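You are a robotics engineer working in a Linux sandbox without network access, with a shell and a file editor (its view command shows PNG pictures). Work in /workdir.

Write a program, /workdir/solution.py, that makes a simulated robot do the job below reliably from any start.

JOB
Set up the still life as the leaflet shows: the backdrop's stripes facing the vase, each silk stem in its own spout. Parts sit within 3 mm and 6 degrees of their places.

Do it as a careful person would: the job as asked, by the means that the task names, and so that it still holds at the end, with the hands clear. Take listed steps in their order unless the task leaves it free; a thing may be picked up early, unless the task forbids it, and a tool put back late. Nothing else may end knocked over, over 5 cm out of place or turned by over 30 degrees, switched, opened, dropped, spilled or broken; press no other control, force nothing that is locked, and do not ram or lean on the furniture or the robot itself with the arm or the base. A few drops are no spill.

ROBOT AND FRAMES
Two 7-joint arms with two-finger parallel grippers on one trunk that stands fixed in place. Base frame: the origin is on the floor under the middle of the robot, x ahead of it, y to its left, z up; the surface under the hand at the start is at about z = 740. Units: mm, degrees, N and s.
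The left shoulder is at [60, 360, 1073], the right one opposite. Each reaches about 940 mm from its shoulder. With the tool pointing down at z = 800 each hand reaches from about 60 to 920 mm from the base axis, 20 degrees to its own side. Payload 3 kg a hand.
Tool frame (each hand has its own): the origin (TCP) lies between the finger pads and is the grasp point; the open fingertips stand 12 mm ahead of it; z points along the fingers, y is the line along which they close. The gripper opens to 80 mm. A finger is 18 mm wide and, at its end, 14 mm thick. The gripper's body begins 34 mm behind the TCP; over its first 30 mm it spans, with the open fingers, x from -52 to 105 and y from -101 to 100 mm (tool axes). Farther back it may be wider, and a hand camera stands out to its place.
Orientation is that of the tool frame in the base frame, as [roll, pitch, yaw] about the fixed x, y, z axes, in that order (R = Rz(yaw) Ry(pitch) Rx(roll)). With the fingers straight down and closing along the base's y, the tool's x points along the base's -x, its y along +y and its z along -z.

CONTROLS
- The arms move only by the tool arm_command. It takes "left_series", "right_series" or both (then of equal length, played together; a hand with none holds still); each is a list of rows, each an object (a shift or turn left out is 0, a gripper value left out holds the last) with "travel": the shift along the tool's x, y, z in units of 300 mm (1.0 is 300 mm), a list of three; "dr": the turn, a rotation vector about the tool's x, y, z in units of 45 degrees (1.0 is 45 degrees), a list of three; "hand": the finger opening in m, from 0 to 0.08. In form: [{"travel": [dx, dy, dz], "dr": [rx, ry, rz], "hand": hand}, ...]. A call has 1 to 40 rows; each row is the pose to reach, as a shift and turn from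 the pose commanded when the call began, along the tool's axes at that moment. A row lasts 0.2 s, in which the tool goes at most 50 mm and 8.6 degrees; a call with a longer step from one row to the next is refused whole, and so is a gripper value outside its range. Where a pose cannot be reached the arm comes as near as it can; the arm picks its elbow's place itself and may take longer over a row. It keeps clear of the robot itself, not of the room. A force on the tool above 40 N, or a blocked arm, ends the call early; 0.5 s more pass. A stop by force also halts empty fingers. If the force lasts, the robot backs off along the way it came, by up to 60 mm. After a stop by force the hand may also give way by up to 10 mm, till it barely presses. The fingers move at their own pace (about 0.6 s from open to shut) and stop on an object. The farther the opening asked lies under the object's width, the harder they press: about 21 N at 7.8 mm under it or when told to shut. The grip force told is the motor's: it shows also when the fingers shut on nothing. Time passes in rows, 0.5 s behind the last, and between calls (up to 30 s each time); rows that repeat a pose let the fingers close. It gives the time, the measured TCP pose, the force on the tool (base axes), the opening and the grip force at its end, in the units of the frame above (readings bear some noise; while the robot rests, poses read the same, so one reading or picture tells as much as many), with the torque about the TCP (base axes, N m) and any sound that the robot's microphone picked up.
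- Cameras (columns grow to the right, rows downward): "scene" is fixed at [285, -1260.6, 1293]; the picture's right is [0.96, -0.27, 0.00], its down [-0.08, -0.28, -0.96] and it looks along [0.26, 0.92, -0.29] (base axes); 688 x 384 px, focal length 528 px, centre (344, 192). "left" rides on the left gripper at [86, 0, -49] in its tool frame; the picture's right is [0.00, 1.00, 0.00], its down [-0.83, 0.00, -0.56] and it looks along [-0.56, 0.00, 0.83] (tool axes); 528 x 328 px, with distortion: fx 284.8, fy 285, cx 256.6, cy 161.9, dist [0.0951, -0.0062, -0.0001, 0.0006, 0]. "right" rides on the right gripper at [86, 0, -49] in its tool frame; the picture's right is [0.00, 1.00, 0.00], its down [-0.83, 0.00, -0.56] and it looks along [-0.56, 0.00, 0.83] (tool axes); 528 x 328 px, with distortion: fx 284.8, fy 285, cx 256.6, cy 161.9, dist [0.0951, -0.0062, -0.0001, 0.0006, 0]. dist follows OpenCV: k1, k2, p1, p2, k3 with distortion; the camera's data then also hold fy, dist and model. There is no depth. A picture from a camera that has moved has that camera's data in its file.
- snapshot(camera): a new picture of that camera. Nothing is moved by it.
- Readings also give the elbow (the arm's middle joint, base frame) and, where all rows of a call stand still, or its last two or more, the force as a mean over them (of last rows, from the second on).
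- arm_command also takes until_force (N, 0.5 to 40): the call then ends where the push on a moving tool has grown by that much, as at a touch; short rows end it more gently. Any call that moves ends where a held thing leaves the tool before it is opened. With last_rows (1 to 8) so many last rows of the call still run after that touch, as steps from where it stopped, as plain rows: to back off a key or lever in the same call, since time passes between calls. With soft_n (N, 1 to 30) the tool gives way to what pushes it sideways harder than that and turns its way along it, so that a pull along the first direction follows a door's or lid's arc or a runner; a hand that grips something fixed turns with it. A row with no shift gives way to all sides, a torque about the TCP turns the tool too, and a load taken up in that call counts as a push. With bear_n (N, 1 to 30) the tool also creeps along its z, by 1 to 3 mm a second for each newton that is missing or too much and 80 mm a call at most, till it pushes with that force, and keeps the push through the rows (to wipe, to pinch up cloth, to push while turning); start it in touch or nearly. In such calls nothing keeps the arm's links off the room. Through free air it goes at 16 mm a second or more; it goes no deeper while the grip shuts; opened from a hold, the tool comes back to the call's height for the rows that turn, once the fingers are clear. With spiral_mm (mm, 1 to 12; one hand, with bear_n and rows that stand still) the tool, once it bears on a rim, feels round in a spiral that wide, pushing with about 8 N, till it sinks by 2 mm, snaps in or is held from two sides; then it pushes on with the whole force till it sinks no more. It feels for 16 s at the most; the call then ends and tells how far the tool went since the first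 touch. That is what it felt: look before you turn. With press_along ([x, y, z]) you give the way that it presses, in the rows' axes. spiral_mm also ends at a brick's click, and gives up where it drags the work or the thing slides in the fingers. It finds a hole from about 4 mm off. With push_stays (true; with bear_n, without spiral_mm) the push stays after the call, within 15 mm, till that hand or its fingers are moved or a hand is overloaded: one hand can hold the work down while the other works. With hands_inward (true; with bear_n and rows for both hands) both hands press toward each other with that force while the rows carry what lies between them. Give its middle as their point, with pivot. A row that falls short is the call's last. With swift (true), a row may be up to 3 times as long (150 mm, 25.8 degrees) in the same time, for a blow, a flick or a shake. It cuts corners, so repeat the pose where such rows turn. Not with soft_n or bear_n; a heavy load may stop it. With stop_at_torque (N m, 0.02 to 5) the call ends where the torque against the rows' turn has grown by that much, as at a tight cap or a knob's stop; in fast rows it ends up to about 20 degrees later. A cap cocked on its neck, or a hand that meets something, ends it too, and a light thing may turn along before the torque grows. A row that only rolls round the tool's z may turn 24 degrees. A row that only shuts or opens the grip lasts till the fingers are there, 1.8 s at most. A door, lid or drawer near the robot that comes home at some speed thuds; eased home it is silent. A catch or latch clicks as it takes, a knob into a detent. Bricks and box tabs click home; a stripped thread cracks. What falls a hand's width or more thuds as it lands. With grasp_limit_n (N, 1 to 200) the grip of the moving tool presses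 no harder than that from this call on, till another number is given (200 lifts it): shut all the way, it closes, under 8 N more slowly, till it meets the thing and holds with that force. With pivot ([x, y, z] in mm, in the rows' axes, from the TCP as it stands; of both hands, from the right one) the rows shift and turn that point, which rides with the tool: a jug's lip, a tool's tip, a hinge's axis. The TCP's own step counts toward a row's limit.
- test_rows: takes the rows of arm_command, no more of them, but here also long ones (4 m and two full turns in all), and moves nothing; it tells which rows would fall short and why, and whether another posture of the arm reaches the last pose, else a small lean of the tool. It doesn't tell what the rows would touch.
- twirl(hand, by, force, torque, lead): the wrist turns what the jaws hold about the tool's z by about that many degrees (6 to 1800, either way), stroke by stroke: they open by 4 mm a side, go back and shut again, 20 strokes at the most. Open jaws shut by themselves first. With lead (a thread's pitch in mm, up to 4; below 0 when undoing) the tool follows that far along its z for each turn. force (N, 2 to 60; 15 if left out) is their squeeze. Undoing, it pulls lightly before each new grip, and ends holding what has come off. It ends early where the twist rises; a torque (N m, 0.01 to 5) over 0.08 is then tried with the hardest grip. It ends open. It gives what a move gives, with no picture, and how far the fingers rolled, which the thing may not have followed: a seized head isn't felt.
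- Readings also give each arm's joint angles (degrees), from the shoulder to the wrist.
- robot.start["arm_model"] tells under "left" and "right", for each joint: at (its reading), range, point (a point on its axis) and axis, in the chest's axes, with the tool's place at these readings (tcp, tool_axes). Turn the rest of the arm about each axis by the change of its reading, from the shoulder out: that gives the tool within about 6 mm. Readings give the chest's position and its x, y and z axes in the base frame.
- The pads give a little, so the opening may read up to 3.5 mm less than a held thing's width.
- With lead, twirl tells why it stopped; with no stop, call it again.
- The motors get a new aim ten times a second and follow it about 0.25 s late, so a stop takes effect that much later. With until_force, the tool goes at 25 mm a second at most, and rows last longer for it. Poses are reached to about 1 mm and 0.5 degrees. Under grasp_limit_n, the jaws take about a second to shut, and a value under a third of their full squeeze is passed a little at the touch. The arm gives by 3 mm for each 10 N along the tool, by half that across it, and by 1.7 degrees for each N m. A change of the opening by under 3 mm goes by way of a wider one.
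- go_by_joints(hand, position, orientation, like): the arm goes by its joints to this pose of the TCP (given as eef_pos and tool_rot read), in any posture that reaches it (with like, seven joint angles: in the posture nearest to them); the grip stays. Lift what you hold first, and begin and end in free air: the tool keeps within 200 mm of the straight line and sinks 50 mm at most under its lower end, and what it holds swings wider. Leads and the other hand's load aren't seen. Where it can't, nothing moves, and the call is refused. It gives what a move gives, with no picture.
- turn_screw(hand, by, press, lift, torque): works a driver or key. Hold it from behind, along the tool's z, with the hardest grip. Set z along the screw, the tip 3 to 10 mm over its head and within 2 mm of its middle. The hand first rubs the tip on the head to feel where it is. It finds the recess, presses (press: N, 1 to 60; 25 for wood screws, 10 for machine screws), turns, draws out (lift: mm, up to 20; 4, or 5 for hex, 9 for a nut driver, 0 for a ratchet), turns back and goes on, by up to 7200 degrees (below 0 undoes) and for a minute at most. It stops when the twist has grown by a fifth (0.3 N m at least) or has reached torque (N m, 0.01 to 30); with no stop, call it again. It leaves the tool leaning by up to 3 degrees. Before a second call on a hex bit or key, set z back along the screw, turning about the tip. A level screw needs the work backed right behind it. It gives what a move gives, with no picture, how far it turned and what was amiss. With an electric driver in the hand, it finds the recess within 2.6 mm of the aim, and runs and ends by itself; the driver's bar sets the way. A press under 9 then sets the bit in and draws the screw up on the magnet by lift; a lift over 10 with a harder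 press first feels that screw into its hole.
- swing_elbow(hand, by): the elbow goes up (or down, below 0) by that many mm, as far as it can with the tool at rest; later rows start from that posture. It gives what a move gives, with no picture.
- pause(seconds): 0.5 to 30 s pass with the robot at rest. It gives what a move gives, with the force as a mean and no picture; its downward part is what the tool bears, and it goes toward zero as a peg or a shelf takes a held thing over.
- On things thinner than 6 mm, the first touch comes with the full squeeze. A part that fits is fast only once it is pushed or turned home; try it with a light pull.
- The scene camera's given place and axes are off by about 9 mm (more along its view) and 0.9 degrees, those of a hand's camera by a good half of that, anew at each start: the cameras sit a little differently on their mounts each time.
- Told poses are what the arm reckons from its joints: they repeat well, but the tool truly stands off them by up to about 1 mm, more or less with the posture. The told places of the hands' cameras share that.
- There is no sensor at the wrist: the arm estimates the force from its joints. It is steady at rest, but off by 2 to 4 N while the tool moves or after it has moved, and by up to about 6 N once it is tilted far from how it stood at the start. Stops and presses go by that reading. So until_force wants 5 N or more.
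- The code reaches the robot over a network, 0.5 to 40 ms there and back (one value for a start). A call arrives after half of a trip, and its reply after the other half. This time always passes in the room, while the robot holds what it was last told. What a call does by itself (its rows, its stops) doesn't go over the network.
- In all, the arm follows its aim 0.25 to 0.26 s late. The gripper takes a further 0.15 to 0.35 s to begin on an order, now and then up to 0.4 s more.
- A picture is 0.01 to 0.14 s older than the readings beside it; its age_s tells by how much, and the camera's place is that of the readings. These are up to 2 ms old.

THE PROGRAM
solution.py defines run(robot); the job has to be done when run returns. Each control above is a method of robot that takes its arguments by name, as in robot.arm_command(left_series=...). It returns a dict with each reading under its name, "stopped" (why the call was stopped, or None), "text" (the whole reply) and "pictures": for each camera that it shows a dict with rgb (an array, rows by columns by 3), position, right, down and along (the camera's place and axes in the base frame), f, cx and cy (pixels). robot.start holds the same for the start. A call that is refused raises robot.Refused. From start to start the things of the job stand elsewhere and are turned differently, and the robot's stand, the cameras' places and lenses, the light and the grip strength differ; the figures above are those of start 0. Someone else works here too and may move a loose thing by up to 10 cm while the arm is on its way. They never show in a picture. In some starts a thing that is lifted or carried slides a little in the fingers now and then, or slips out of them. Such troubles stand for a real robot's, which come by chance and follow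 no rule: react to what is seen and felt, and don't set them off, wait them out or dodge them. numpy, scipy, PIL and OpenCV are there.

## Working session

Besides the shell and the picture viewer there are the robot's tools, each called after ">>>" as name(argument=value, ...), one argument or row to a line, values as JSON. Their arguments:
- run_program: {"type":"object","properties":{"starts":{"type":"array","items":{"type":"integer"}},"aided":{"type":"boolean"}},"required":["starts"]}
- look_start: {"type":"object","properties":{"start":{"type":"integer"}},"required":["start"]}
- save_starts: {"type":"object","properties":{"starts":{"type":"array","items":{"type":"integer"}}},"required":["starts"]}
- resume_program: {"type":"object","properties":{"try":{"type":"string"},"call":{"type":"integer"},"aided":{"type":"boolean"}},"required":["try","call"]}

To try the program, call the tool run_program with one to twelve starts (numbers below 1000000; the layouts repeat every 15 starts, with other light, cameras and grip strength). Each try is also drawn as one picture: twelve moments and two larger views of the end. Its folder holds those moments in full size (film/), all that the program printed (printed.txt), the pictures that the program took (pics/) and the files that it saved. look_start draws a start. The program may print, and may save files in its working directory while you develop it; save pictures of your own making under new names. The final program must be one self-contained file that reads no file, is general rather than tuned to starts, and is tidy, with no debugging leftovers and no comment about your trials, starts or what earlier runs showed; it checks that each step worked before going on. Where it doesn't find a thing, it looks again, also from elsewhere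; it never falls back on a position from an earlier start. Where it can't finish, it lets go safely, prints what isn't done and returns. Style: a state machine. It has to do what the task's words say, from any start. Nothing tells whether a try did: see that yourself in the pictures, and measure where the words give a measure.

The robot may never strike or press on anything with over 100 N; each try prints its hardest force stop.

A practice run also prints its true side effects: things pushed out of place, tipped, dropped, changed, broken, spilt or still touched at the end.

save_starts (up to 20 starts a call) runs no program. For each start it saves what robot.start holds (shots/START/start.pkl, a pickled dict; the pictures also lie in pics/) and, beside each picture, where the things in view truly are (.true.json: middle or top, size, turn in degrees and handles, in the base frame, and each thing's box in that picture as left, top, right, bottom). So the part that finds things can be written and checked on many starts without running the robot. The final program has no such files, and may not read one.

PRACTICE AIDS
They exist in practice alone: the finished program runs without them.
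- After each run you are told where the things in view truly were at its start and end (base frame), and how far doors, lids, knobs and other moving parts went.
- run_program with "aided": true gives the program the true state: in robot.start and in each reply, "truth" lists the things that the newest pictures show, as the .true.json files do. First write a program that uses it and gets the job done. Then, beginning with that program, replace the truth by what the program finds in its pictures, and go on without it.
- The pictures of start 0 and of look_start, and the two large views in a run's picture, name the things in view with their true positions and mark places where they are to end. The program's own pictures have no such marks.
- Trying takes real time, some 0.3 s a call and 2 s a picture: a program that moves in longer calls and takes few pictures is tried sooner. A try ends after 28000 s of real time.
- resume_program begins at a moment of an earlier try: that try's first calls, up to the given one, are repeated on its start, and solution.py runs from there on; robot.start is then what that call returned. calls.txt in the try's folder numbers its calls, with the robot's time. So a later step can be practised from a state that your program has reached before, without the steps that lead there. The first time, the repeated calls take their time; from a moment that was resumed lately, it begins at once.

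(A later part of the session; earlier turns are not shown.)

```bash
cd /workdir/dev; cat src/a_head.py src/b_arm.py
```

```text
"""Sets up the still life in the leaflet's order: backdrop, vase, lid, rose, daisy, poppy, sprig, fern.

Units are mm, degrees and N. A pose is a 4 x 4 matrix in the base frame.
"""
import contextlib
import copy
import itertools

import cv2
import numpy as np
from scipy.ndimage import map_coordinates
from scipy.spatial.distance import cdist
from scipy.spatial.transform import Rotation

X, Y, Z = np.eye(3)
HANDS = ("left", "right")


class Trouble(Exception):
    """A step did not work out."""


class Barred(Trouble):
    """The robot would not make a move."""


# ---------------------------------------------------------------- geometry

def norm(v):
    return np.linalg.norm(v, axis=-1)


def unit(v):
    v = np.asarray(v, float)
    return v / np.maximum(norm(v), 1e-9)[..., None]


def turn(axis, deg):
    """Rotation matrices about one unit axis, for an angle or an array of angles."""
    x, y, z = axis
    k = np.array([[0, -z, y], [z, 0, -x], [-y, x, 0.0]])
    a = np.radians(deg)[..., None, None] if np.ndim(deg) else np.radians(deg)
    return np.eye(3) + np.sin(a) * k + (1 - np.cos(a)) * (k @ k)


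def from_rotvec(v):
    return Rotation.from_rotvec(v, degrees=True).as_matrix()


def rotvec(R):
    return Rotation.from_matrix(R[:3, :3]).as_rotvec(degrees=True)


def pose(p=(0, 0, 0), R=np.eye(3)):
    T = np.eye(4)
    T[:3, :3], T[:3, 3] = R, p
    return T


def inv(T):
    return np.linalg.inv(T)


def apply(T, points):
    return np.asarray(points, float) @ T[:3, :3].T + T[:3, 3]


def shifted(T, by):
    return pose(T[:3, 3] + by, T[:3, :3])


def axes(z, x):
    """The rotation with this z axis and its x axis as near to x as can be."""
    z = unit(z)
    x = unit(x - z * np.dot(x, z))
    return np.c_[x, np.cross(z, x), z]


def angle(a, b):
    return np.degrees(np.arccos(np.clip(np.sum(unit(a) * unit(b), -1), -1, 1)))


def gap(A, B):
    """Distance and angle between two poses."""
    return norm(A[:3, 3] - B[:3, 3]), norm(rotvec(A[:3, :3].T @ B[:3, :3]))


def between(A, B, s):
    return pose(A[:3, 3] + s * (B[:3, 3] - A[:3, 3]), A[:3, :3] @ from_rotvec(s * rotvec(inv(A) @ B)))


def line(a, b, step):
    a, b = np.asarray(a, float), np.asarray(b, float)
    return np.linspace(a, b, max(2, int(np.ceil(norm(b - a) / step)) + 1))


def oval(rx, ry, z, n=32):
    a = np.linspace(0, 2 * np.pi, n, endpoint=False)
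    return np.c_[rx * np.cos(a), ry * np.sin(a), np.full(n, float(z))]


def corners(low, high):
    return np.array(list(itertools.product(*zip(low, high))), float)


def lattice(low, high, step):
    spans = [np.linspace(a, b, int(np.ceil((b - a) / step)) + 1) for a, b in zip(low, high)]
    return np.stack(np.meshgrid(*spans, indexing="ij"), -1).reshape(-1, len(spans))


# ---------------------------------------------------------------- the arms

def angle_about(axis, a, b):
    a = a - (a @ axis)[..., None] * axis
    b = b - (b @ axis)[..., None] * axis
    return np.degrees(np.arctan2(np.cross(a, b) @ axis, (a * b).sum(-1)))


def two_turns(w1, w2, a, b):
    """Both pairs of angles with turn(w1, t1) turn(w2, t2) a = b, for axes square to each other."""
    a = a + 0 * b
    u, v = b @ w1, a @ w2
    rest = (b * b).sum(-1) - u * u - v * v
    side = np.sqrt(np.where(rest >= 0, rest, np.nan))
    for sign in (1, -1):
        mid = u[..., None] * w1 + v[..., None] * w2 + sign * side[..., None] * np.cross(w1, w2)
        yield angle_about(w1, mid, b), angle_about(w2, a, mid)


class Chain:
    """The joints of one arm, kept as they stand when all read zero."""

    # Balls round the links: link, place from the shoulder (y to the inner side), radius.
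    BALLS = np.array([
        (0, 0, 0, -290, 105), (0, 0, 0, -190, 75), (0, 0, 0, -100, 70), (0, 0, 55, 0, 72), (0, 0, -55, 0, 72),
        (1, 0, 0, 90, 70), (1, 0, 0, 160, 64), (2, 10, 0, 230, 66), (2, 82, 52, 316, 64), (2, 82, -52, 316, 64),
        (3, 30, 0, 380, 68), (3, 0, 0, 440, 62), (4, 0, 15, 500, 60), (4, 0, 55, 560, 50), (4, 0, 75, 620, 45),
        (4, 0, 68, 700, 58), (5, 0, 0, 700, 58), (5, -45, 0, 700, 56), (5, -88, 0, 680, 52), (5, -88, 0, 725, 50)])

    def __init__(self, model, chest):
        self.limits = np.array(model["range"])
        self.axis = unit(np.array(model["axis"]) @ chest[:3, :3].T)
        self.point = apply(chest, model["point"])
        tool = chest @ pose(model["tcp"], axes(model["tool_axes"][2], np.array(model["tool_axes"][0])))
        R, t = self.links(-np.array(model["at"]))
        self.axis = np.einsum("kij,kj->ki", R, self.axis)
        self.point = np.einsum("kij,kj->ki", R, self.point) + t
        self.tool = pose(t[6], R[6]) @ tool
        self.ball_link = self.BALLS[:, 0].astype(int)
        self.ball_place = self.point[0] + self.BALLS[:, 1:4] * [1, -np.sign(self.point[0, 1]), 1]

    def links(self, q):
        q = np.asarray(q, float)
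        R, t, Rs, ts = np.eye(3), np.zeros(3), [], []
        for k in range(7):
            S = turn(self.axis[k], q[..., k])
            t = t + (R @ (self.point[k] - S @ self.point[k])[..., None])[..., 0]
            R = R @ S
            Rs.append(R), ts.append(t)
        return np.stack(Rs, -3), np.stack(ts, -2)

    def place(self, q):
        """The tool's place and axes and the middles of the balls, for rows of joint angles."""
        R, t = self.links(q)
        balls = np.einsum("nkij,kj->nki", R[:, self.ball_link], self.ball_place) + t[:, self.ball_link]
        return R[:, 6] @ self.tool[:3, 3] + t[:, 6], R[:, 6] @ self.tool[:3, :3], balls

    def tool_at(self, q):
        p, R, _ = self.place(np.array([q]))
        return pose(p[0], R[0])

    def slack(self, q):
        """Degrees left to the nearest joint stop or to the stretched arm."""
        ends = np.minimum(q - self.limits[:, 0], self.limits[:, 1] - q).min(-1)
        return np.minimum(ends, q[..., 3] - 33)

    def wrists(self, poses):
        """For each tool pose, the wrist's place nearest to the shoulder, and how much farther the arm could stretch."""
        c, way = self.point, poses[:, :3, 2]
        flange = poses[:, :3, 3] - (self.tool[2, 3] - c[4, 2]) * way
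        wrist = flange + norm(c[6, :2] - c[4, :2]) * unit(np.cross(np.cross(way, c[0] - flange), way))
        return wrist, norm(c[3] - c[0]) + norm(c[4] - c[3]) - norm(wrist - c[0])

    def postures(self, T):
        """All joint angles that put the tool at T, for a range of angles of the last joint."""
        w, c = self.axis, self.point
        q7 = np.arange(*self.limits[6], 3.0)
        whole = T @ inv(self.tool)
        R6 = whole[:3, :3] @ turn(w[6], -q7)
        wrist = apply(whole, c[6]) + R6 @ (c[4] - c[6])
        a, b = c[4] - c[3], c[0] - c[3]
        cos = (a @ a + b @ b - norm(wrist - c[0]) ** 2) / (2 * norm(a) * norm(b))
        q4 = (angle_about(w[3], a, b) - np.degrees(np.arccos(np.where(abs(cos) < 1, cos, np.nan)))) % 360
        R4 = turn(w[3], q4)
        from_wrist = np.einsum("kji,kj->ki", R6, c[0] - wrist)
        from_forearm = np.einsum("kji,j->ki", R4, b) - a
        found = []
        for q5, q6 in two_turns(w[4], w[5], from_wrist, from_forearm):
            R3 = R6 @ turn(w[5], -q6) @ turn(w[4], -q5) @ R4.transpose(0, 2, 1)
            for q1, q2 in two_turns(w[0], w[1], w[2], R3 @ w[2]):
                rest = turn(w[1], -q2) @ turn(w[0], -q1) @ R3
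                found.append(np.c_[q1, q2, angle_about(w[2], w[1], rest @ w[1]), q4, q5, q6, q7])
        q = np.concatenate(found)
        q = q[np.isfinite(q).all(1)]
        return q[self.slack(q) > 4]

    def follow(self, q, T):
        """The posture at T that the arm slides into from q, or None."""
        p, R, _ = self.place(np.array([q]))
        for _ in range(8):
            Rs, ts = self.links(q)
            axis = np.einsum("kij,kj->ki", Rs, self.axis)
            arm = p[0] - np.einsum("kij,kj->ki", Rs, self.point) - ts
            J = np.r_[np.radians(np.cross(axis, arm)).T, 5 * axis.T]
            error = np.r_[T[:3, 3] - p[0], 5 * rotvec(T[:3, :3] @ R[0].T)]
            if norm(error) < 0.5:
                return q if self.slack(q) > 3 else None
            q = q + np.clip(J.T @ np.linalg.solve(J @ J.T + 0.02 * np.eye(6), error), -12, 12)
            p, R, _ = self.place(np.array([q]))
        return None


def balls(points, radius):
    points = np.reshape(points, (-1, 3))
    return np.c_[points, np.full(len(points), float(radius))]


NOTHING = np.zeros((0, 4))
PALM = np.concatenate([
    balls(lattice((0, -81, -100), (0, 81, -54), 23), 21), balls(lattice((-12, -78, -40), (12, 78, -40), 24), 6),
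    balls(lattice((-40, -6, -74), (-40, 6, -54), 20), 14), balls(line((35, 0, -92), (75, 0, -74), 15), 9),
    balls((93, 0, -66), 22), balls([(0, 0, -122), (0, 0, -155)], 46), balls([(0, 68, -135), (0, -68, -135)], 26)])
FINGER = np.concatenate([balls(lattice((-5.3, 4, -4), (5.3, 10, 8), 6), 4),
                         balls([(0, 10, -11), (0, 14, -19), (0, 16, -28)], 10)])
TOOL_DOWN = axes(-Z, -X)
CAMERA = pose((86, 0, -49), axes((-0.5625, 0, 0.8268), Y))


def finger_balls(opening):
    finger = FINGER + [0, opening / 2, 0, 0]
    return np.r_[finger, finger * [1, -1, 1, 1]]


def hand_balls(opening, load=NOTHING):
    return np.concatenate([PALM, finger_balls(opening), load])


def block(T, low, high, rounding=0.0):
    """An obstacle: a box in the frame T, grown all round by rounding."""
    low, high = np.array(low, float), np.array(high, float)
    return T @ pose((low + high) / 2), (high - low) / 2, rounding


class Space:
    """What an arm has to keep clear of: blocks, and balls for the other arm."""

    def __init__(self, blocks, others=NOTHING):
        self.blocks, self.others = list(blocks), others
        self.axes = np.concatenate([b[0][:3, :3] for b in blocks], axis=1).astype(np.float32)
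        self.offsets = np.concatenate([b[0][:3, 3] @ b[0][:3, :3] for b in blocks]).astype(np.float32)
        self.halves = np.concatenate([b[1] for b in blocks]).astype(np.float32)
        self.rounding = np.array([b[2] for b in blocks], np.float32)

    def distance(self, points, spare=0.0):
        """From each point to the nearest thing; the other arm counts as spare mm nearer."""
        flat = points.reshape(-1, 3).astype(np.float32)
        d = np.abs(flat @ self.axes - self.offsets) - self.halves
        x, y, z = d[:, 0::3], d[:, 1::3], d[:, 2::3]
        outside = np.sqrt(np.maximum(x, 0) ** 2 + np.maximum(y, 0) ** 2 + np.maximum(z, 0) ** 2)
        d = (outside + np.minimum(np.maximum(np.maximum(x, y), z), 0) - self.rounding).min(1)
        if len(self.others):
            d = np.minimum(d, (cdist(flat, self.others[:, :3]) - self.others[:, 3]).min(1) - spare)
        return d.reshape(points.shape[:-1])

    def around(self, points, reach):
        """The same without the blocks that are far from all these points."""
        low, high = points.min(0), points.max(0)
        near = [b for b in self.blocks
                if norm(np.maximum(abs(apply(inv(b[0]), (low + high) / 2)) - b[1], 0)) < reach + norm(high - low) / 2 + b[2]]
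        return Space(near or self.blocks, self.others)

    def hand_room(self, poses, hand):
        poses, rooms = np.reshape(poses, (-1, 4, 4)), []
        for some in np.array_split(poses, len(poses) * len(hand) // 8000 + 1):
            points = hand[:, :3] @ some[:, :3, :3].transpose(0, 2, 1) + some[:, None, :3, 3]
            rooms.append((self.distance(points, 15) - hand[:, 3]).min(1))
        return np.concatenate(rooms)

    def hidden(self, eyes, targets, short=25):
        """For each eye, the share of the targets with something in between."""
        eyes, which = np.unique(np.round(eyes), axis=0, return_inverse=True)
        shares = []
        for eye in eyes:
            ends = targets + unit(eye - targets) * short
            points = ends + np.linspace(0, 1, 40)[:, None, None] ** 1.5 * (eye - ends)
            shares.append(np.mean(self.distance(points).min(0) < 2.5))
        return np.array(shares)[which.ravel()]


class Arm:
    """One arm with its hand and camera: its readings, its planning and its moves."""

    WEIGHTS = np.array([1.5, 1.5, 1.2, 1.2, 0.7, 0.7, 0.4])

    def __init__(self, robot, name, readings):
        self.robot, self.name, self.readings = robot, name, readings
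        chest = pose(readings["chest position"], np.array(readings["chest axes"]).T)
        self.chain = Chain(robot.start["arm_model"][name], chest)
        self.mount, self.white = np.eye(4), np.ones(3)
        self.load = NOTHING
        self.settled, self.aim, self.home = True, self.T, self.q
        self.random = np.random.default_rng(0)

    @property
    def T(self):
        R = Rotation.from_euler("xyz", self.readings[self.name + "_tool_rot"], degrees=True).as_matrix()
        return pose(self.readings[self.name + "_eef_pos"], R)

    @property
    def q(self):
        return np.array(self.readings[self.name + "_joint angles"])

    @property
    def opening(self):
        return self.readings[self.name + "_opening"]

    @property
    def hand(self):
        return hand_balls(self.opening, self.load)

    def body(self, q=None, hand=None):
        """Balls round the whole arm."""
        hand = self.hand if hand is None else hand
        p, R, links = self.chain.place(np.array([self.q if q is None else q]))
        return np.r_[np.c_[links[0], Chain.BALLS[:, 4]], np.c_[hand[:, :3] @ R[0].T + p[0], hand[:, 3]]]

    def link_room(self, q, space):
        """How far the links keep from the room, and the hand with its load from its own arm."""
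        p, R, links = self.chain.place(q)
        radii = Chain.BALLS[:, 4]
        room = (space.distance(links[:, 5:], 15) - radii[5:]).min(1)
        tips = np.r_[[(0, 85, -75), (0, -85, -75), (93, 0, -66), (0, 0, 0)], self.load[::len(self.load) // 12 + 1, :3]]
        tips = tips @ R.transpose(0, 2, 1) + p[:, None]
        own = norm(tips[:, :, None] - links[:, None, :16]) - radii[:16] - 35
        wrist = norm(links[:, 15:, None] - links[:, None, :6]) - radii[:6] - 70
        return np.minimum(room, np.minimum(own.min((1, 2)), wrist.min((1, 2))))

    def room(self, q, space, hand):
        p, R, _ = self.chain.place(q)
        points = hand[:, :3] @ R.transpose(0, 2, 1) + p[:, None]
        return np.minimum(self.link_room(q, space), (space.distance(points, 15) - hand[:, 3]).min(1))

    def posture(self, poses, space, near=None, margin=6, key=0):
        """The best postures for going through these poses in straight lines, and their cost. key: the tightest pose."""
        q = self.chain.postures(poses[key])
        if not len(q):
            return None
        near = self.q if near is None else near
        room = self.link_room(q, space)
        wrist_line = np.maximum(0, 14 - abs(q[:, 5])) * np.maximum(0, 1 - abs(abs(q[:, 4]) - 90) / 40)
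        cost = (0.25 * norm((q - near) * self.WEIGHTS) + 2.5 * np.maximum(0, 25 - self.chain.slack(q))
                + np.maximum(0, 50 - room) + 4 * np.maximum(0, 16 - room) + 0.15 * abs(q[:, 2]) + 0.1 * abs(q[:, 0])
                + 2 * wrist_line)
        tried = []
        for k in np.argsort(cost):
            if room[k] < margin or any(norm(q[k] - other) < 25 for other in tried):
                continue
            tried.append(q[k])
            before, after = self.trace(q[k], poses[key::-1]), self.trace(q[k], poses[key:])
            if before is not None and after is not None:
                path = np.r_[before[:0:-1], after]
                if self.link_room(path, space).min() > min(room[k], max(margin, 12)) - 3:
                    return path, cost[k] + 2 * max(0, 15 - self.chain.slack(path).min())
            if len(tried) > 3:
                break
        return None

    def trace(self, q, poses):
        path = [q]
        for A, B in zip(poses, poses[1:]):
            distance, turned = gap(A, B)
            for s in np.linspace(0, 1, int(max(distance / 40, turned / 12)) + 2)[1:]:
                q = self.chain.follow(path[-1], between(A, B, s))
                if q is None or abs(q - path[-1]).max() > 28:
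                    return None
                path.append(q)

    def route(self, goal, space, bounds=None):
        """Postures to go through by the joints, as far from everything as can be found.

        bounds: two corners of a box in which the load is to stay, if it can.
        """
        hand, start = self.hand, self.q
        ends = np.array([start, goal])
        tight = self.room(ends, space, hand)

        def load_at(q):
            p, R, _ = self.chain.place(q)
            return R @ self.load[:, :3].mean(0) + p

        def free(a, b, margin):
            q = np.linspace(a, b, int(norm((b - a) * self.WEIGHTS) / 2.5) + 2)
            if bounded and not (abs(load_at(q) - (box.max(0) + box.min(0)) / 2) < np.ptp(box, axis=0) / 2 + 15).all():
                return False
            away = norm((q[:, None] - ends) * self.WEIGHTS)
            need = np.minimum(margin, (tight - 3 + 0.8 * away).min(1))
            return all((self.room(q[k::4], space, hand) > need[k::4]).all() for k in range(min(4, len(q))))

        attempts = [(35, 120, False), (22, 400, False), (12, 700, False)]
        if bounds is not None:
            box, attempts = np.r_[bounds, load_at(ends)], [(35, 120, True), (22, 400, True)] + attempts[1:]
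        for margin, tries, bounded in attempts:
            path = ends if free(start, goal, margin) else self.grow(ends, lambda a, b: free(a, b, margin), tries)
            if path is not None:
                short = [0]
                while short[-1] < len(path) - 1:
                    later = range(len(path) - 1, short[-1], -1)
                    short.append(next(k for k in later if k == short[-1] + 1 or free(path[short[-1]], path[k], margin)))
                return [path[k] for k in short[1:]]
        return None

    def grow(self, ends, free, tries):
        """Grows a tree of free joint moves from either end till the two meet."""
        trees = [[(end, None)] for end in ends]
        for tree in trees:
            T = self.chain.tool_at(tree[0][0])
            for by in (70 * Z, 140 * Z - 30 * X, 240 * Z - 70 * X, -80 * T[:3, 2], 60 * Z - 140 * T[:3, 2]):
                path = self.trace(tree[0][0], [T, shifted(T, by)])
                if path is not None and free(path[0], path[-1]):
                    tree.append((path[-1], 0))
        pairs = sorted(itertools.product(*(range(len(tree)) for tree in trees)), key=sum)[1:]
        low, high = self.chain.limits.T + [[8], [-8]]
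        for k in range(tries):
            if pairs:
                meeting = pairs.pop(0)
            else:
                one, other = trees[k % 2], trees[1 - k % 2]
                aim = ends[0] + self.random.random() * (ends[1] - ends[0]) + self.random.normal(0, 15 + k / 12, 7)
                aim = np.clip(aim, np.maximum(low, [-999, -999, -999, 42, -999, -999, -999]), high)
                parent = np.argmin([norm((q - aim) * self.WEIGHTS) for q, _ in one])
                step = aim - one[parent][0]
                q = one[parent][0] + step * min(1, 45 / norm(step * self.WEIGHTS))
                if not free(one[parent][0], q):
                    continue
                one.append((q, parent))
                meeting = (len(one) - 1, np.argmin([norm((x - q) * self.WEIGHTS) for x, _ in other]))[::1 - 2 * (k % 2)]
            if free(trees[0][meeting[0]][0], trees[1][meeting[1]][0]):
                halves = [[], []]
                for half, tree, node in zip(halves, trees, meeting):
                    while node is not None:
                        half.append(tree[node][0])
                        node = tree[node][1]
                return halves[0][::-1] + halves[1]
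        return None

    def note(self, reply):
        self.readings.update({k: v for k, v in reply.items() if k != "pictures"})
        return reply.get("stopped")

    def travel(self, route, T):
        """Goes through free air along a route that ends at the pose T.

        A load goes in short swings, since on long ones the robot may choose a way of its own.
        """
        stops = []
        for a, b in zip([self.q] + route, route):
            count = int(abs(b - a).max() // 45) + 1 if len(self.load) else 1
            stops += list(np.linspace(a, b, count + 1)[1:])
        for q in stops[:-1]:
            self.swing(q, self.chain.tool_at(q))
        self.swing(route[-1], T)

    def swing(self, q, T, splits=3):
        start = self.q
        if abs(q - start).max() < 0.3:
            return
        try:
            orientation = Rotation.from_matrix(T[:3, :3]).as_euler("xyz", degrees=True)
            stopped = self.note(self.robot.go_by_joints(
                hand=self.name, position=T[:3, 3].tolist(), orientation=orientation.tolist(), like=q.tolist()))
        except self.robot.Refused as why:
            if not splits:
                raise Barred(f"the {self.name} arm refuses a move: {why}")
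            middle = (start + q) / 2
            self.swing(middle, self.chain.tool_at(middle), splits - 1)
            return self.swing(q, T, splits - 1)
        self.settled, self.aim = False, self.T if stopped else T
        if stopped or gap(self.T, T)[0] > 10:
            raise Trouble(f"the {self.name} arm was stopped on its way: {stopped}")

    def slide(self, *poses, speed=100, opening=None, hold=0, **options):
        """Moves the tool through poses in straight lines; returns why it was stopped, if it was."""
        path = []
        for A, B in zip((self.aim,) + poses, poses):
            distance, turned = gap(A, B)
            count = int(np.ceil(max(distance / (0.2 * speed), turned / min(7.5, 0.06 * speed), 1)))
            path += [between(A, B, (k + 1) / count) for k in range(count)]
        while len(path) + hold > 40:
            path = path[::-2][::-1]
        rows = [{"travel": (T[:3, 3] / 300).tolist(), "dr": (rotvec(T) / 45).tolist()}
                for T in inv(self.aim) @ np.array(path + path[-1:] * hold)]
        if opening is not None:
            rows[0]["hand"] = float(np.clip(opening, 0, 80)) / 1000
        stopped = self.note(self.robot.arm_command(**{self.name + "_series": rows}, **options))
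        if stopped and "on the row's line" in stopped:
            passed = [between(A, B, s) for A, B in zip([self.aim] + path, path) for s in np.linspace(0, 1, 9)]
            self.aim = min(passed, key=lambda T: norm(T[:3, 3] - self.T[:3, 3]))
        else:
            self.aim = self.T if stopped else poses[-1]
        self.settled = hold >= 3 and not stopped
        return stopped

    def aiming_at(self, T):
        """The pose to ask for so that the tool, which hangs a little askew, comes to T."""
        return pose(T[:3, 3], (self.aim @ inv(self.T) @ T)[:3, :3])

    def grip(self, opening):
        self.slide(self.aim, opening=opening, hold=4)
        return self.opening

    def settle(self):
        if not self.settled:
            self.note(self.robot.pause(seconds=0.5))
            self.settled = True

    def look(self, blocks, spheres):
        """A picture from the hand at rest, without what these things and its own fingers cover."""
        self.settle()
        view = View(self.robot.snapshot(camera=self.name)["pictures"][self.name], self.mount, self.white)
        view.cover(blocks)
        for side in (1, -1):
            for low, high in (((-10, -1, -7), (10, 16, 13)), ((-11, 4, -40), (11, 28, -5))):
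                view.open_to[view.hull(apply(self.T, (corners(low, high) + Y * self.opening / 2) * [1, side, 1]), 4)] = 0
        return view.behind(spheres)
```

```bash
cd /workdir/dev; cat src/c_view.py
```

```text
# ---------------------------------------------------------------- pictures and model fitting

# Hues: shares of red over green and of green over blue, the distances at which they fade, pixels to grow by.
HUES = {"rose": (0.25, -0.08, 0.07, 0.11, 0), "poppy": (0.28, 0.18, 0.08, 0.14, 0), "daisy": (0.08, 0.27, 0.05, 0.1, 1),
        "fern": (-0.19, 0.17, 0.07, 0.12, 0), "sprig": (-0.065, 0.3, 0.06, 0.11, 0), "china": (0.004, 0.008, 0.016, 0.03, 0)}


def ramp(x, zero, one):
    return np.clip((x - zero) / (one - zero), 0, 1)


class View:
    """One picture with its camera. Colours are balanced so that the stage is neutral."""

    def __init__(self, picture, mount=np.eye(4), white=np.ones(3)):
        self.raw = picture["rgb"].astype(np.float32)
        self.white = np.asarray(white, np.float32)
        self.told = pose(picture["position"], axes(picture["along"], np.array(picture["right"], float)))
        self.T = self.told @ mount
        self.f = np.array([picture["f"], picture.get("fy", picture["f"])])
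        self.centre = np.array([picture["cx"], picture["cy"]])
        self.dist = np.array(picture.get("dist", np.zeros(5)), float)
        self.size = np.array(self.raw.shape[1::-1])
        self.open_to = np.full(self.raw.shape[:2], 1e4, np.float32)
        self.channels = {}

    @property
    def eye(self):
        return self.T[:3, 3]

    def carried(self, motion):
        """The same picture as a view of a thing that has made this motion since."""
        view = copy.copy(self)
        view.T = motion @ self.T
        return view

    def behind(self, spheres):
        """The same view without what these balls cover."""
        view = copy.copy(self)
        view.open_to = self.open_to.copy()
        depth = self.depth(spheres[:, :3])
        for k in np.nonzero(depth > spheres[:, 3] + 10)[0]:
            middle = np.clip(self.project(spheres[k, :3]), -3000, 3000).astype(int)
            mask = cv2.circle(np.zeros(self.open_to.shape, np.uint8), middle.tolist(),
                              int(self.f[0] * spheres[k, 3] / depth[k] + 2), 1, -1)
            np.minimum(view.open_to, depth[k] - spheres[k, 3], out=view.open_to, where=mask > 0)
        return view

    def depth(self, points):
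        return (points - self.eye) @ self.T[:3, 2]

    def project(self, points):
        c = (np.asarray(points, float) - self.eye) @ self.T[:3, :3]
        z = np.maximum(c[..., 2], 1.0)
        x, y = c[..., 0] / z, c[..., 1] / z
        r = np.minimum(x * x + y * y, 2.0)
        k1, k2, p1, p2, k3 = self.dist
        g = 1 + r * (k1 + r * (k2 + r * k3))
        bent = [x * g + 2 * p1 * x * y + p2 * (r + 2 * x * x), y * g + p1 * (r + 2 * y * y) + 2 * p2 * x * y]
        return np.stack(bent, -1) * self.f + self.centre

    def rays(self, pixels):
        K = np.array([[self.f[0], 0, self.centre[0]], [0, self.f[1], self.centre[1]], [0, 0, 1]])
        flat = cv2.undistortPoints(np.asarray(pixels, float).reshape(-1, 1, 2), K, self.dist).reshape(-1, 2)
        return unit(np.c_[flat, np.ones(len(flat))] @ self.T[:3, :3].T)

    def at(self, image, pixels):
        return map_coordinates(image, [pixels[..., 1], pixels[..., 0]], order=1, mode="nearest")

    def shows(self, pixels, depth):
        """Which points lie in the picture with no known thing before them."""
        inside = ((pixels >= 2) & (pixels < self.size - 3)).all(-1) & (depth > 30)
        i = np.where(inside[..., None], pixels + 0.5, 0).astype(int)
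        return inside & (self.open_to[i[..., 1], i[..., 0]] > depth)

    def sample(self, image, points):
        """The picture's values at these points, and which of them are in view."""
        pixels = self.project(points)
        i = np.clip(pixels + 0.5, 0, self.size - 1).astype(int)
        return image[i[..., 1], i[..., 0]], self.shows(pixels, self.depth(points))

    def hull(self, points, border):
        """The pixels that a convex thing covers."""
        points, mask = points[self.depth(points) > 5], np.zeros(self.open_to.shape, np.uint8)
        if len(points) > 2:
            hull = cv2.convexHull(np.clip(self.project(points), -3000, 3000).astype(np.int32))
            cv2.polylines(cv2.fillConvexPoly(mask, hull, 1), [hull], True, 1, 2 * border + 1)
        return mask > 0

    def cover(self, blocks):
        """Notes how far the view is open before it meets these blocks."""
        rays = self.rays(lattice((0, 0), self.size - 1, 3))
        reach = np.full(len(rays), 1e4)
        for T, half, _ in blocks:
            start, way = apply(inv(T), self.eye), rays @ T[:3, :3] + 1e-9
            one, two = (-half - start) / way, (half - start) / way
            enter, leave = np.minimum(one, two).max(1), np.maximum(one, two).min(1)
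            reach = np.where((enter < leave) & (enter > 0), np.minimum(reach, enter + 14), reach)
        reach = (reach * (rays @ self.T[:3, 2])).reshape(-(-(self.size[0] - 1) // 3) + 1, -1).T
        self.open_to = np.minimum(self.open_to, cv2.resize(cv2.dilate(reach.astype(np.float32), None), tuple(self.size)))

    def channel(self, name):
        """A picture of how much each pixel has of one colour, little changed by shade."""
        if name not in self.channels:
            r, g, b = cv2.GaussianBlur(self.raw / self.white, (0, 0), 0.6).transpose(2, 0, 1)
            total = r + g + b + 30
            if name in HUES:
                red, yellow, near, far, grown = HUES[name]
                image = ramp(np.hypot((r - g) / total - red, (g - b) / total - yellow), far, near)
                self.channels[name] = cv2.dilate(image, None, iterations=grown)
            else:
                self.channels[name] = {
                    "dark": lambda: -0.3 * np.log(total),
                    "white": lambda: 0.3 * np.log((np.minimum(np.minimum(r, g), b) + 20) / (np.median(b) + 20)),
                    "blue": lambda: (b - (r + g) / 2) / total,
                    "green": lambda: (g - np.maximum(r, b)) / total,
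                    "yellow": lambda: (np.minimum(r, g) - b) / total,
                    "stalk": lambda: ramp(cv2.dilate(self.channel("green"), None), 0.01, 0.045),
                    "glaze": lambda: ramp(self.channel("blue"), 0.08, 0.16),
                }[name]()
        return self.channels[name]


class Shape:
    """A part's looks: convex pieces whose outline shows in one colour, and marks on it.

    A mark is (points, colour, width, facing): a band of that width, or with width 0 an edge
    with the colour on its left as seen from the side it faces.
    """

    def __init__(self, pieces, colour, marks=(), step=4.0):
        self.pieces, self.colour, self.marks, self.step = pieces, colour, marks, step

    def outline(self, view, T):
        """Points on the outline, with the outward direction in the picture."""
        hulls, found = [], []
        for piece in self.pieces:
            points = apply(T, piece)
            pixels = view.project(points)
            order = cv2.convexHull(pixels.astype(np.float32), returnPoints=False)[:, 0]
            ring = points[np.r_[order, order[0]]]
            hulls.append(np.cross(ring[:-1] - view.eye, ring[1:] - view.eye))
            run = np.r_[0, np.cumsum(norm(np.diff(ring, axis=0)))]
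            stops = np.arange(self.step / 2, run[-1], self.step)
            k = np.searchsorted(run, stops) - 1
            along = unit(ring[k + 1] - ring[k])
            found.append((ring[k] + along * (stops - run[k])[:, None], along))
        points, along = (np.concatenate(x) for x in zip(*found))
        sight = points - view.eye
        beside = sight + 0.4 * unit(np.cross(along, sight))
        covered = np.any([(beside @ planes.T > 0).all(1) for planes in hulls], axis=0)
        return points[~covered], -along[~covered]

    def features(self, view, T):
        if self.pieces:
            yield (*self.outline(view, T), self.colour, 0)
        for points, colour, width, facing in self.marks:
            points, along = apply(T, points[0]), points[1] @ T[:3, :3].T
            seen = unit(view.eye - points) @ (T[:3, :3] @ facing) > 0.2
            yield points[seen], along[seen], colour, width


class Rod(Shape):
    """A green stem along z between two heights, with some leaf blades. Its ends count if they are its true ends."""

    def __init__(self, low, high, tip=False, neck=False, blades=()):
        super().__init__(blades, "green", step=3)
        self.heights = np.arange(low + 2, high - 1, 2.0)
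        self.ends = [(low, -1)] * tip + [(high, 1)] * neck

    def features(self, view, T):
        axis = T[:3, 2]
        middles = T[:3, 3] + self.heights[:, None] * axis
        side = STEM_RADIUS * unit(np.cross(axis, middles - view.eye))
        points, along = [middles + side, middles - side], [-axis + 0 * side, axis + 0 * side]
        for height, outward in self.ends:
            sight = unit(T[:3, 3] + height * axis - view.eye)
            side = unit(np.cross(axis, sight))
            if outward < 0 or sight @ axis > -0.35:
                rim = 1.6 * np.sign(sight @ axis) * np.cross(side, axis) * (outward < 0)
                points.append(T[:3, 3] + height * axis + rim + np.linspace(-0.6, 0.6, 4)[:, None] * side)
                along.append(np.tile(outward * side, (4, 1)))
        yield np.concatenate(points), np.concatenate(along), "green", 0
        yield from super().features(view, T)


def curve(*strands):
    """Points along some polylines, with their directions."""
    return (np.concatenate([(s[1:] + s[:-1]) / 2 for s in strands]),
            np.concatenate([unit(np.diff(s, axis=0)) for s in strands]))


def loop(points):
    return np.r_[points, points[:1]]


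def feel_edges(view, points, along, colour, width, reach):
    """Looks across each model point for its edge or band, up to reach pixels away.

    Returns the points in view, the pixels' change across the edge per mm, the offsets and strengths.
    """
    pixels = view.project(points)
    seen = view.shows(pixels, view.depth(points))
    points, along, pixels = points[seen], along[seen], pixels[seen]
    tangent = unit(view.project(points + 0.1 * along) - pixels)
    normal = np.c_[-tangent[:, 1], tangent[:, 0]]
    slope = np.stack([((view.project(points + 0.1 * e) - pixels) * normal).sum(1) for e in np.eye(3)], 1) / 0.1
    steps = np.arange(-reach - 0.5, reach + 0.6, 0.5)
    spots = pixels[:, None] + steps[None, :, None] * normal[:, None]
    image = view.channel(colour)

    def profile(offset):
        at = spots + (normal * np.reshape(offset, (-1, 1)))[:, None]
        return sum(view.at(image, at + s * tangent[:, None]) for s in (-1, 0, 1)) / 3

    if width:
        half = np.maximum(width / 2 * norm(slope), 0.9)
        fall, rise = profile(half - 1) - profile(half + 1), profile(1 - half) - profile(-half - 1)
        response = (fall + rise) / 2 - 0.25 * abs(fall - rise)
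    else:
        response = profile(-1) - profile(1)
    response = response * view.shows(spots, view.depth(points)[:, None] - 30 * (view.depth(points)[:, None] > 90))
    best = np.argmax((response * (1 - 0.4 * (steps / (reach + 0.5)) ** 2))[:, 1:-1], 1) + 1
    a, b, c = (response[np.arange(len(points)), best + k] for k in (-1, 0, 1))
    bend = np.minimum(a + c - 2 * b, -1e-9)
    offset = steps[best] + 0.5 * np.clip((a - c) / (2 * bend), -1, 1)
    return points, slope, offset, np.maximum(b, 0)


def measure(shape, T, view, reach):
    found = [feel_edges(view, *feature, reach) for feature in shape.features(view, T)]
    weights = [np.minimum(f[3] / max(np.quantile(f[3], 0.5), 0.008), 1) ** 2 if len(f[3]) else f[3] for f in found]
    points, slope, offset, strength = (np.concatenate(x) for x in zip(*found))
    return points, slope, offset, np.concatenate(weights) * np.where(strength > 0.012, 1, 0.15)


def edges_met(shape, T, view):
    """For each point of a shape that is in view, whether its edge is found there."""
    _, _, offset, weight = measure(shape, T, view, 2)
    return (abs(offset) < 1.0) & (weight > 0.15)


def fit(shape, T, views, spread, reaches=(8, 5, 3, 2, 2), wobble=0.0, mount=None):
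    """Moves a shape from T onto its edges in the views; returns its pose and the share of edges met.

    spread: how far it may be off, along and about its own axes. wobble: how far each camera may be
    off its told place; the views are corrected. mount: how far all may be off alike on their mount.
    """
    sway = [wobble] * 3 + [wobble / 6] * 3
    sigma = np.maximum(np.r_[spread, np.zeros(6) if mount is None else mount, sway * len(views)], 1e-4)
    x = np.zeros(len(sigma))
    start, placed, share = T, [v.T for v in views], 0.0
    for reach in reaches:
        rows, offsets, weights = [], [], []
        for k, view in enumerate(views):
            points, slope, offset, weight = measure(shape, T, view, reach)
            J = np.zeros((len(points), len(x)))
            for first, frame, sign in ((0, T, 1), (6, view.T, -1), (12 + 6 * k, view.T, -1)):
                J[:, first:first + 3] = sign * slope @ frame[:3, :3]
                J[:, first + 3:first + 6] = sign * np.radians(np.cross(points - frame[:3, 3], slope) @ frame[:3, :3])
            rows.append(J), offsets.append(offset), weights.append(weight)
        J, offset, weight = np.concatenate(rows), np.concatenate(offsets), np.concatenate(weights)
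        if len(J) < 8:
            return T, 0.0
        step = np.zeros(len(x))
        for scale in np.geomspace(reach, reach / 5, 5):
            w = weight / (1 + ((offset - J @ step) / scale) ** 2) ** 2 / (0.5 + scale) ** 2
            step = np.linalg.solve((J.T * w) @ J + np.diag(sigma ** -2.0), (J.T * w) @ offset - x / sigma ** 2)
        x += step
        moves = [pose(m[:3], from_rotvec(m[3:])) for m in x.reshape(-1, 6)]
        T = start @ moves[0]
        for view, before, move in zip(views, placed, moves[2:]):
            view.T = before @ moves[1] @ move
        share = float(np.mean((abs(offset - J @ step) < 1.0) & (weight > 0.15)))
    if mount is not None:
        return T, share, moves[1]
    return T, share


def evidence(views, poses, probes):
    """For each pose, how well the colours at its probe points bear it out. A probe is (points, colour, weight)."""
    poses, score = np.asarray(poses), np.zeros(len(poses))
    for points, colour, weight in probes:
        places = points @ poses[:, :3, :3].transpose(0, 2, 1) + poses[:, None, :3, 3]
        middles = places.mean(1)
        total, count = np.zeros(places.shape[:2]), np.zeros(places.shape[:2])
        for view in views:
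            near = (abs(view.project(middles) - view.centre) < view.size / 2 + 90).all(1)
            values, seen = view.sample(view.channel(colour), places[near])
            total[near] += values * seen
            count[near] += seen
        score = score + weight * (total / (count + 0.5)).mean(1)
    return score


def peaks(poses, scores, count, apart):
    """The best poses that keep apart from each other."""
    scores, best = scores.copy(), []
    while len(best) < count and scores.max() > 0:
        best.append(poses[np.argmax(scores)])
        scores[norm(poses[:, :3, 3] - best[-1][:3, 3]) < apart] = 0
    return best


def spread_out(frame, low, high, step, yaws=(0,)):
    """Upright poses all over a box."""
    places = lattice(low, high, step)
    poses = np.repeat(np.array([pose(R=turn(Z, yaw)) for yaw in yaws])[:, None], len(places), 1)
    poses[:, :, :3, 3] = places
    return frame @ poses.reshape(-1, 4, 4)
```

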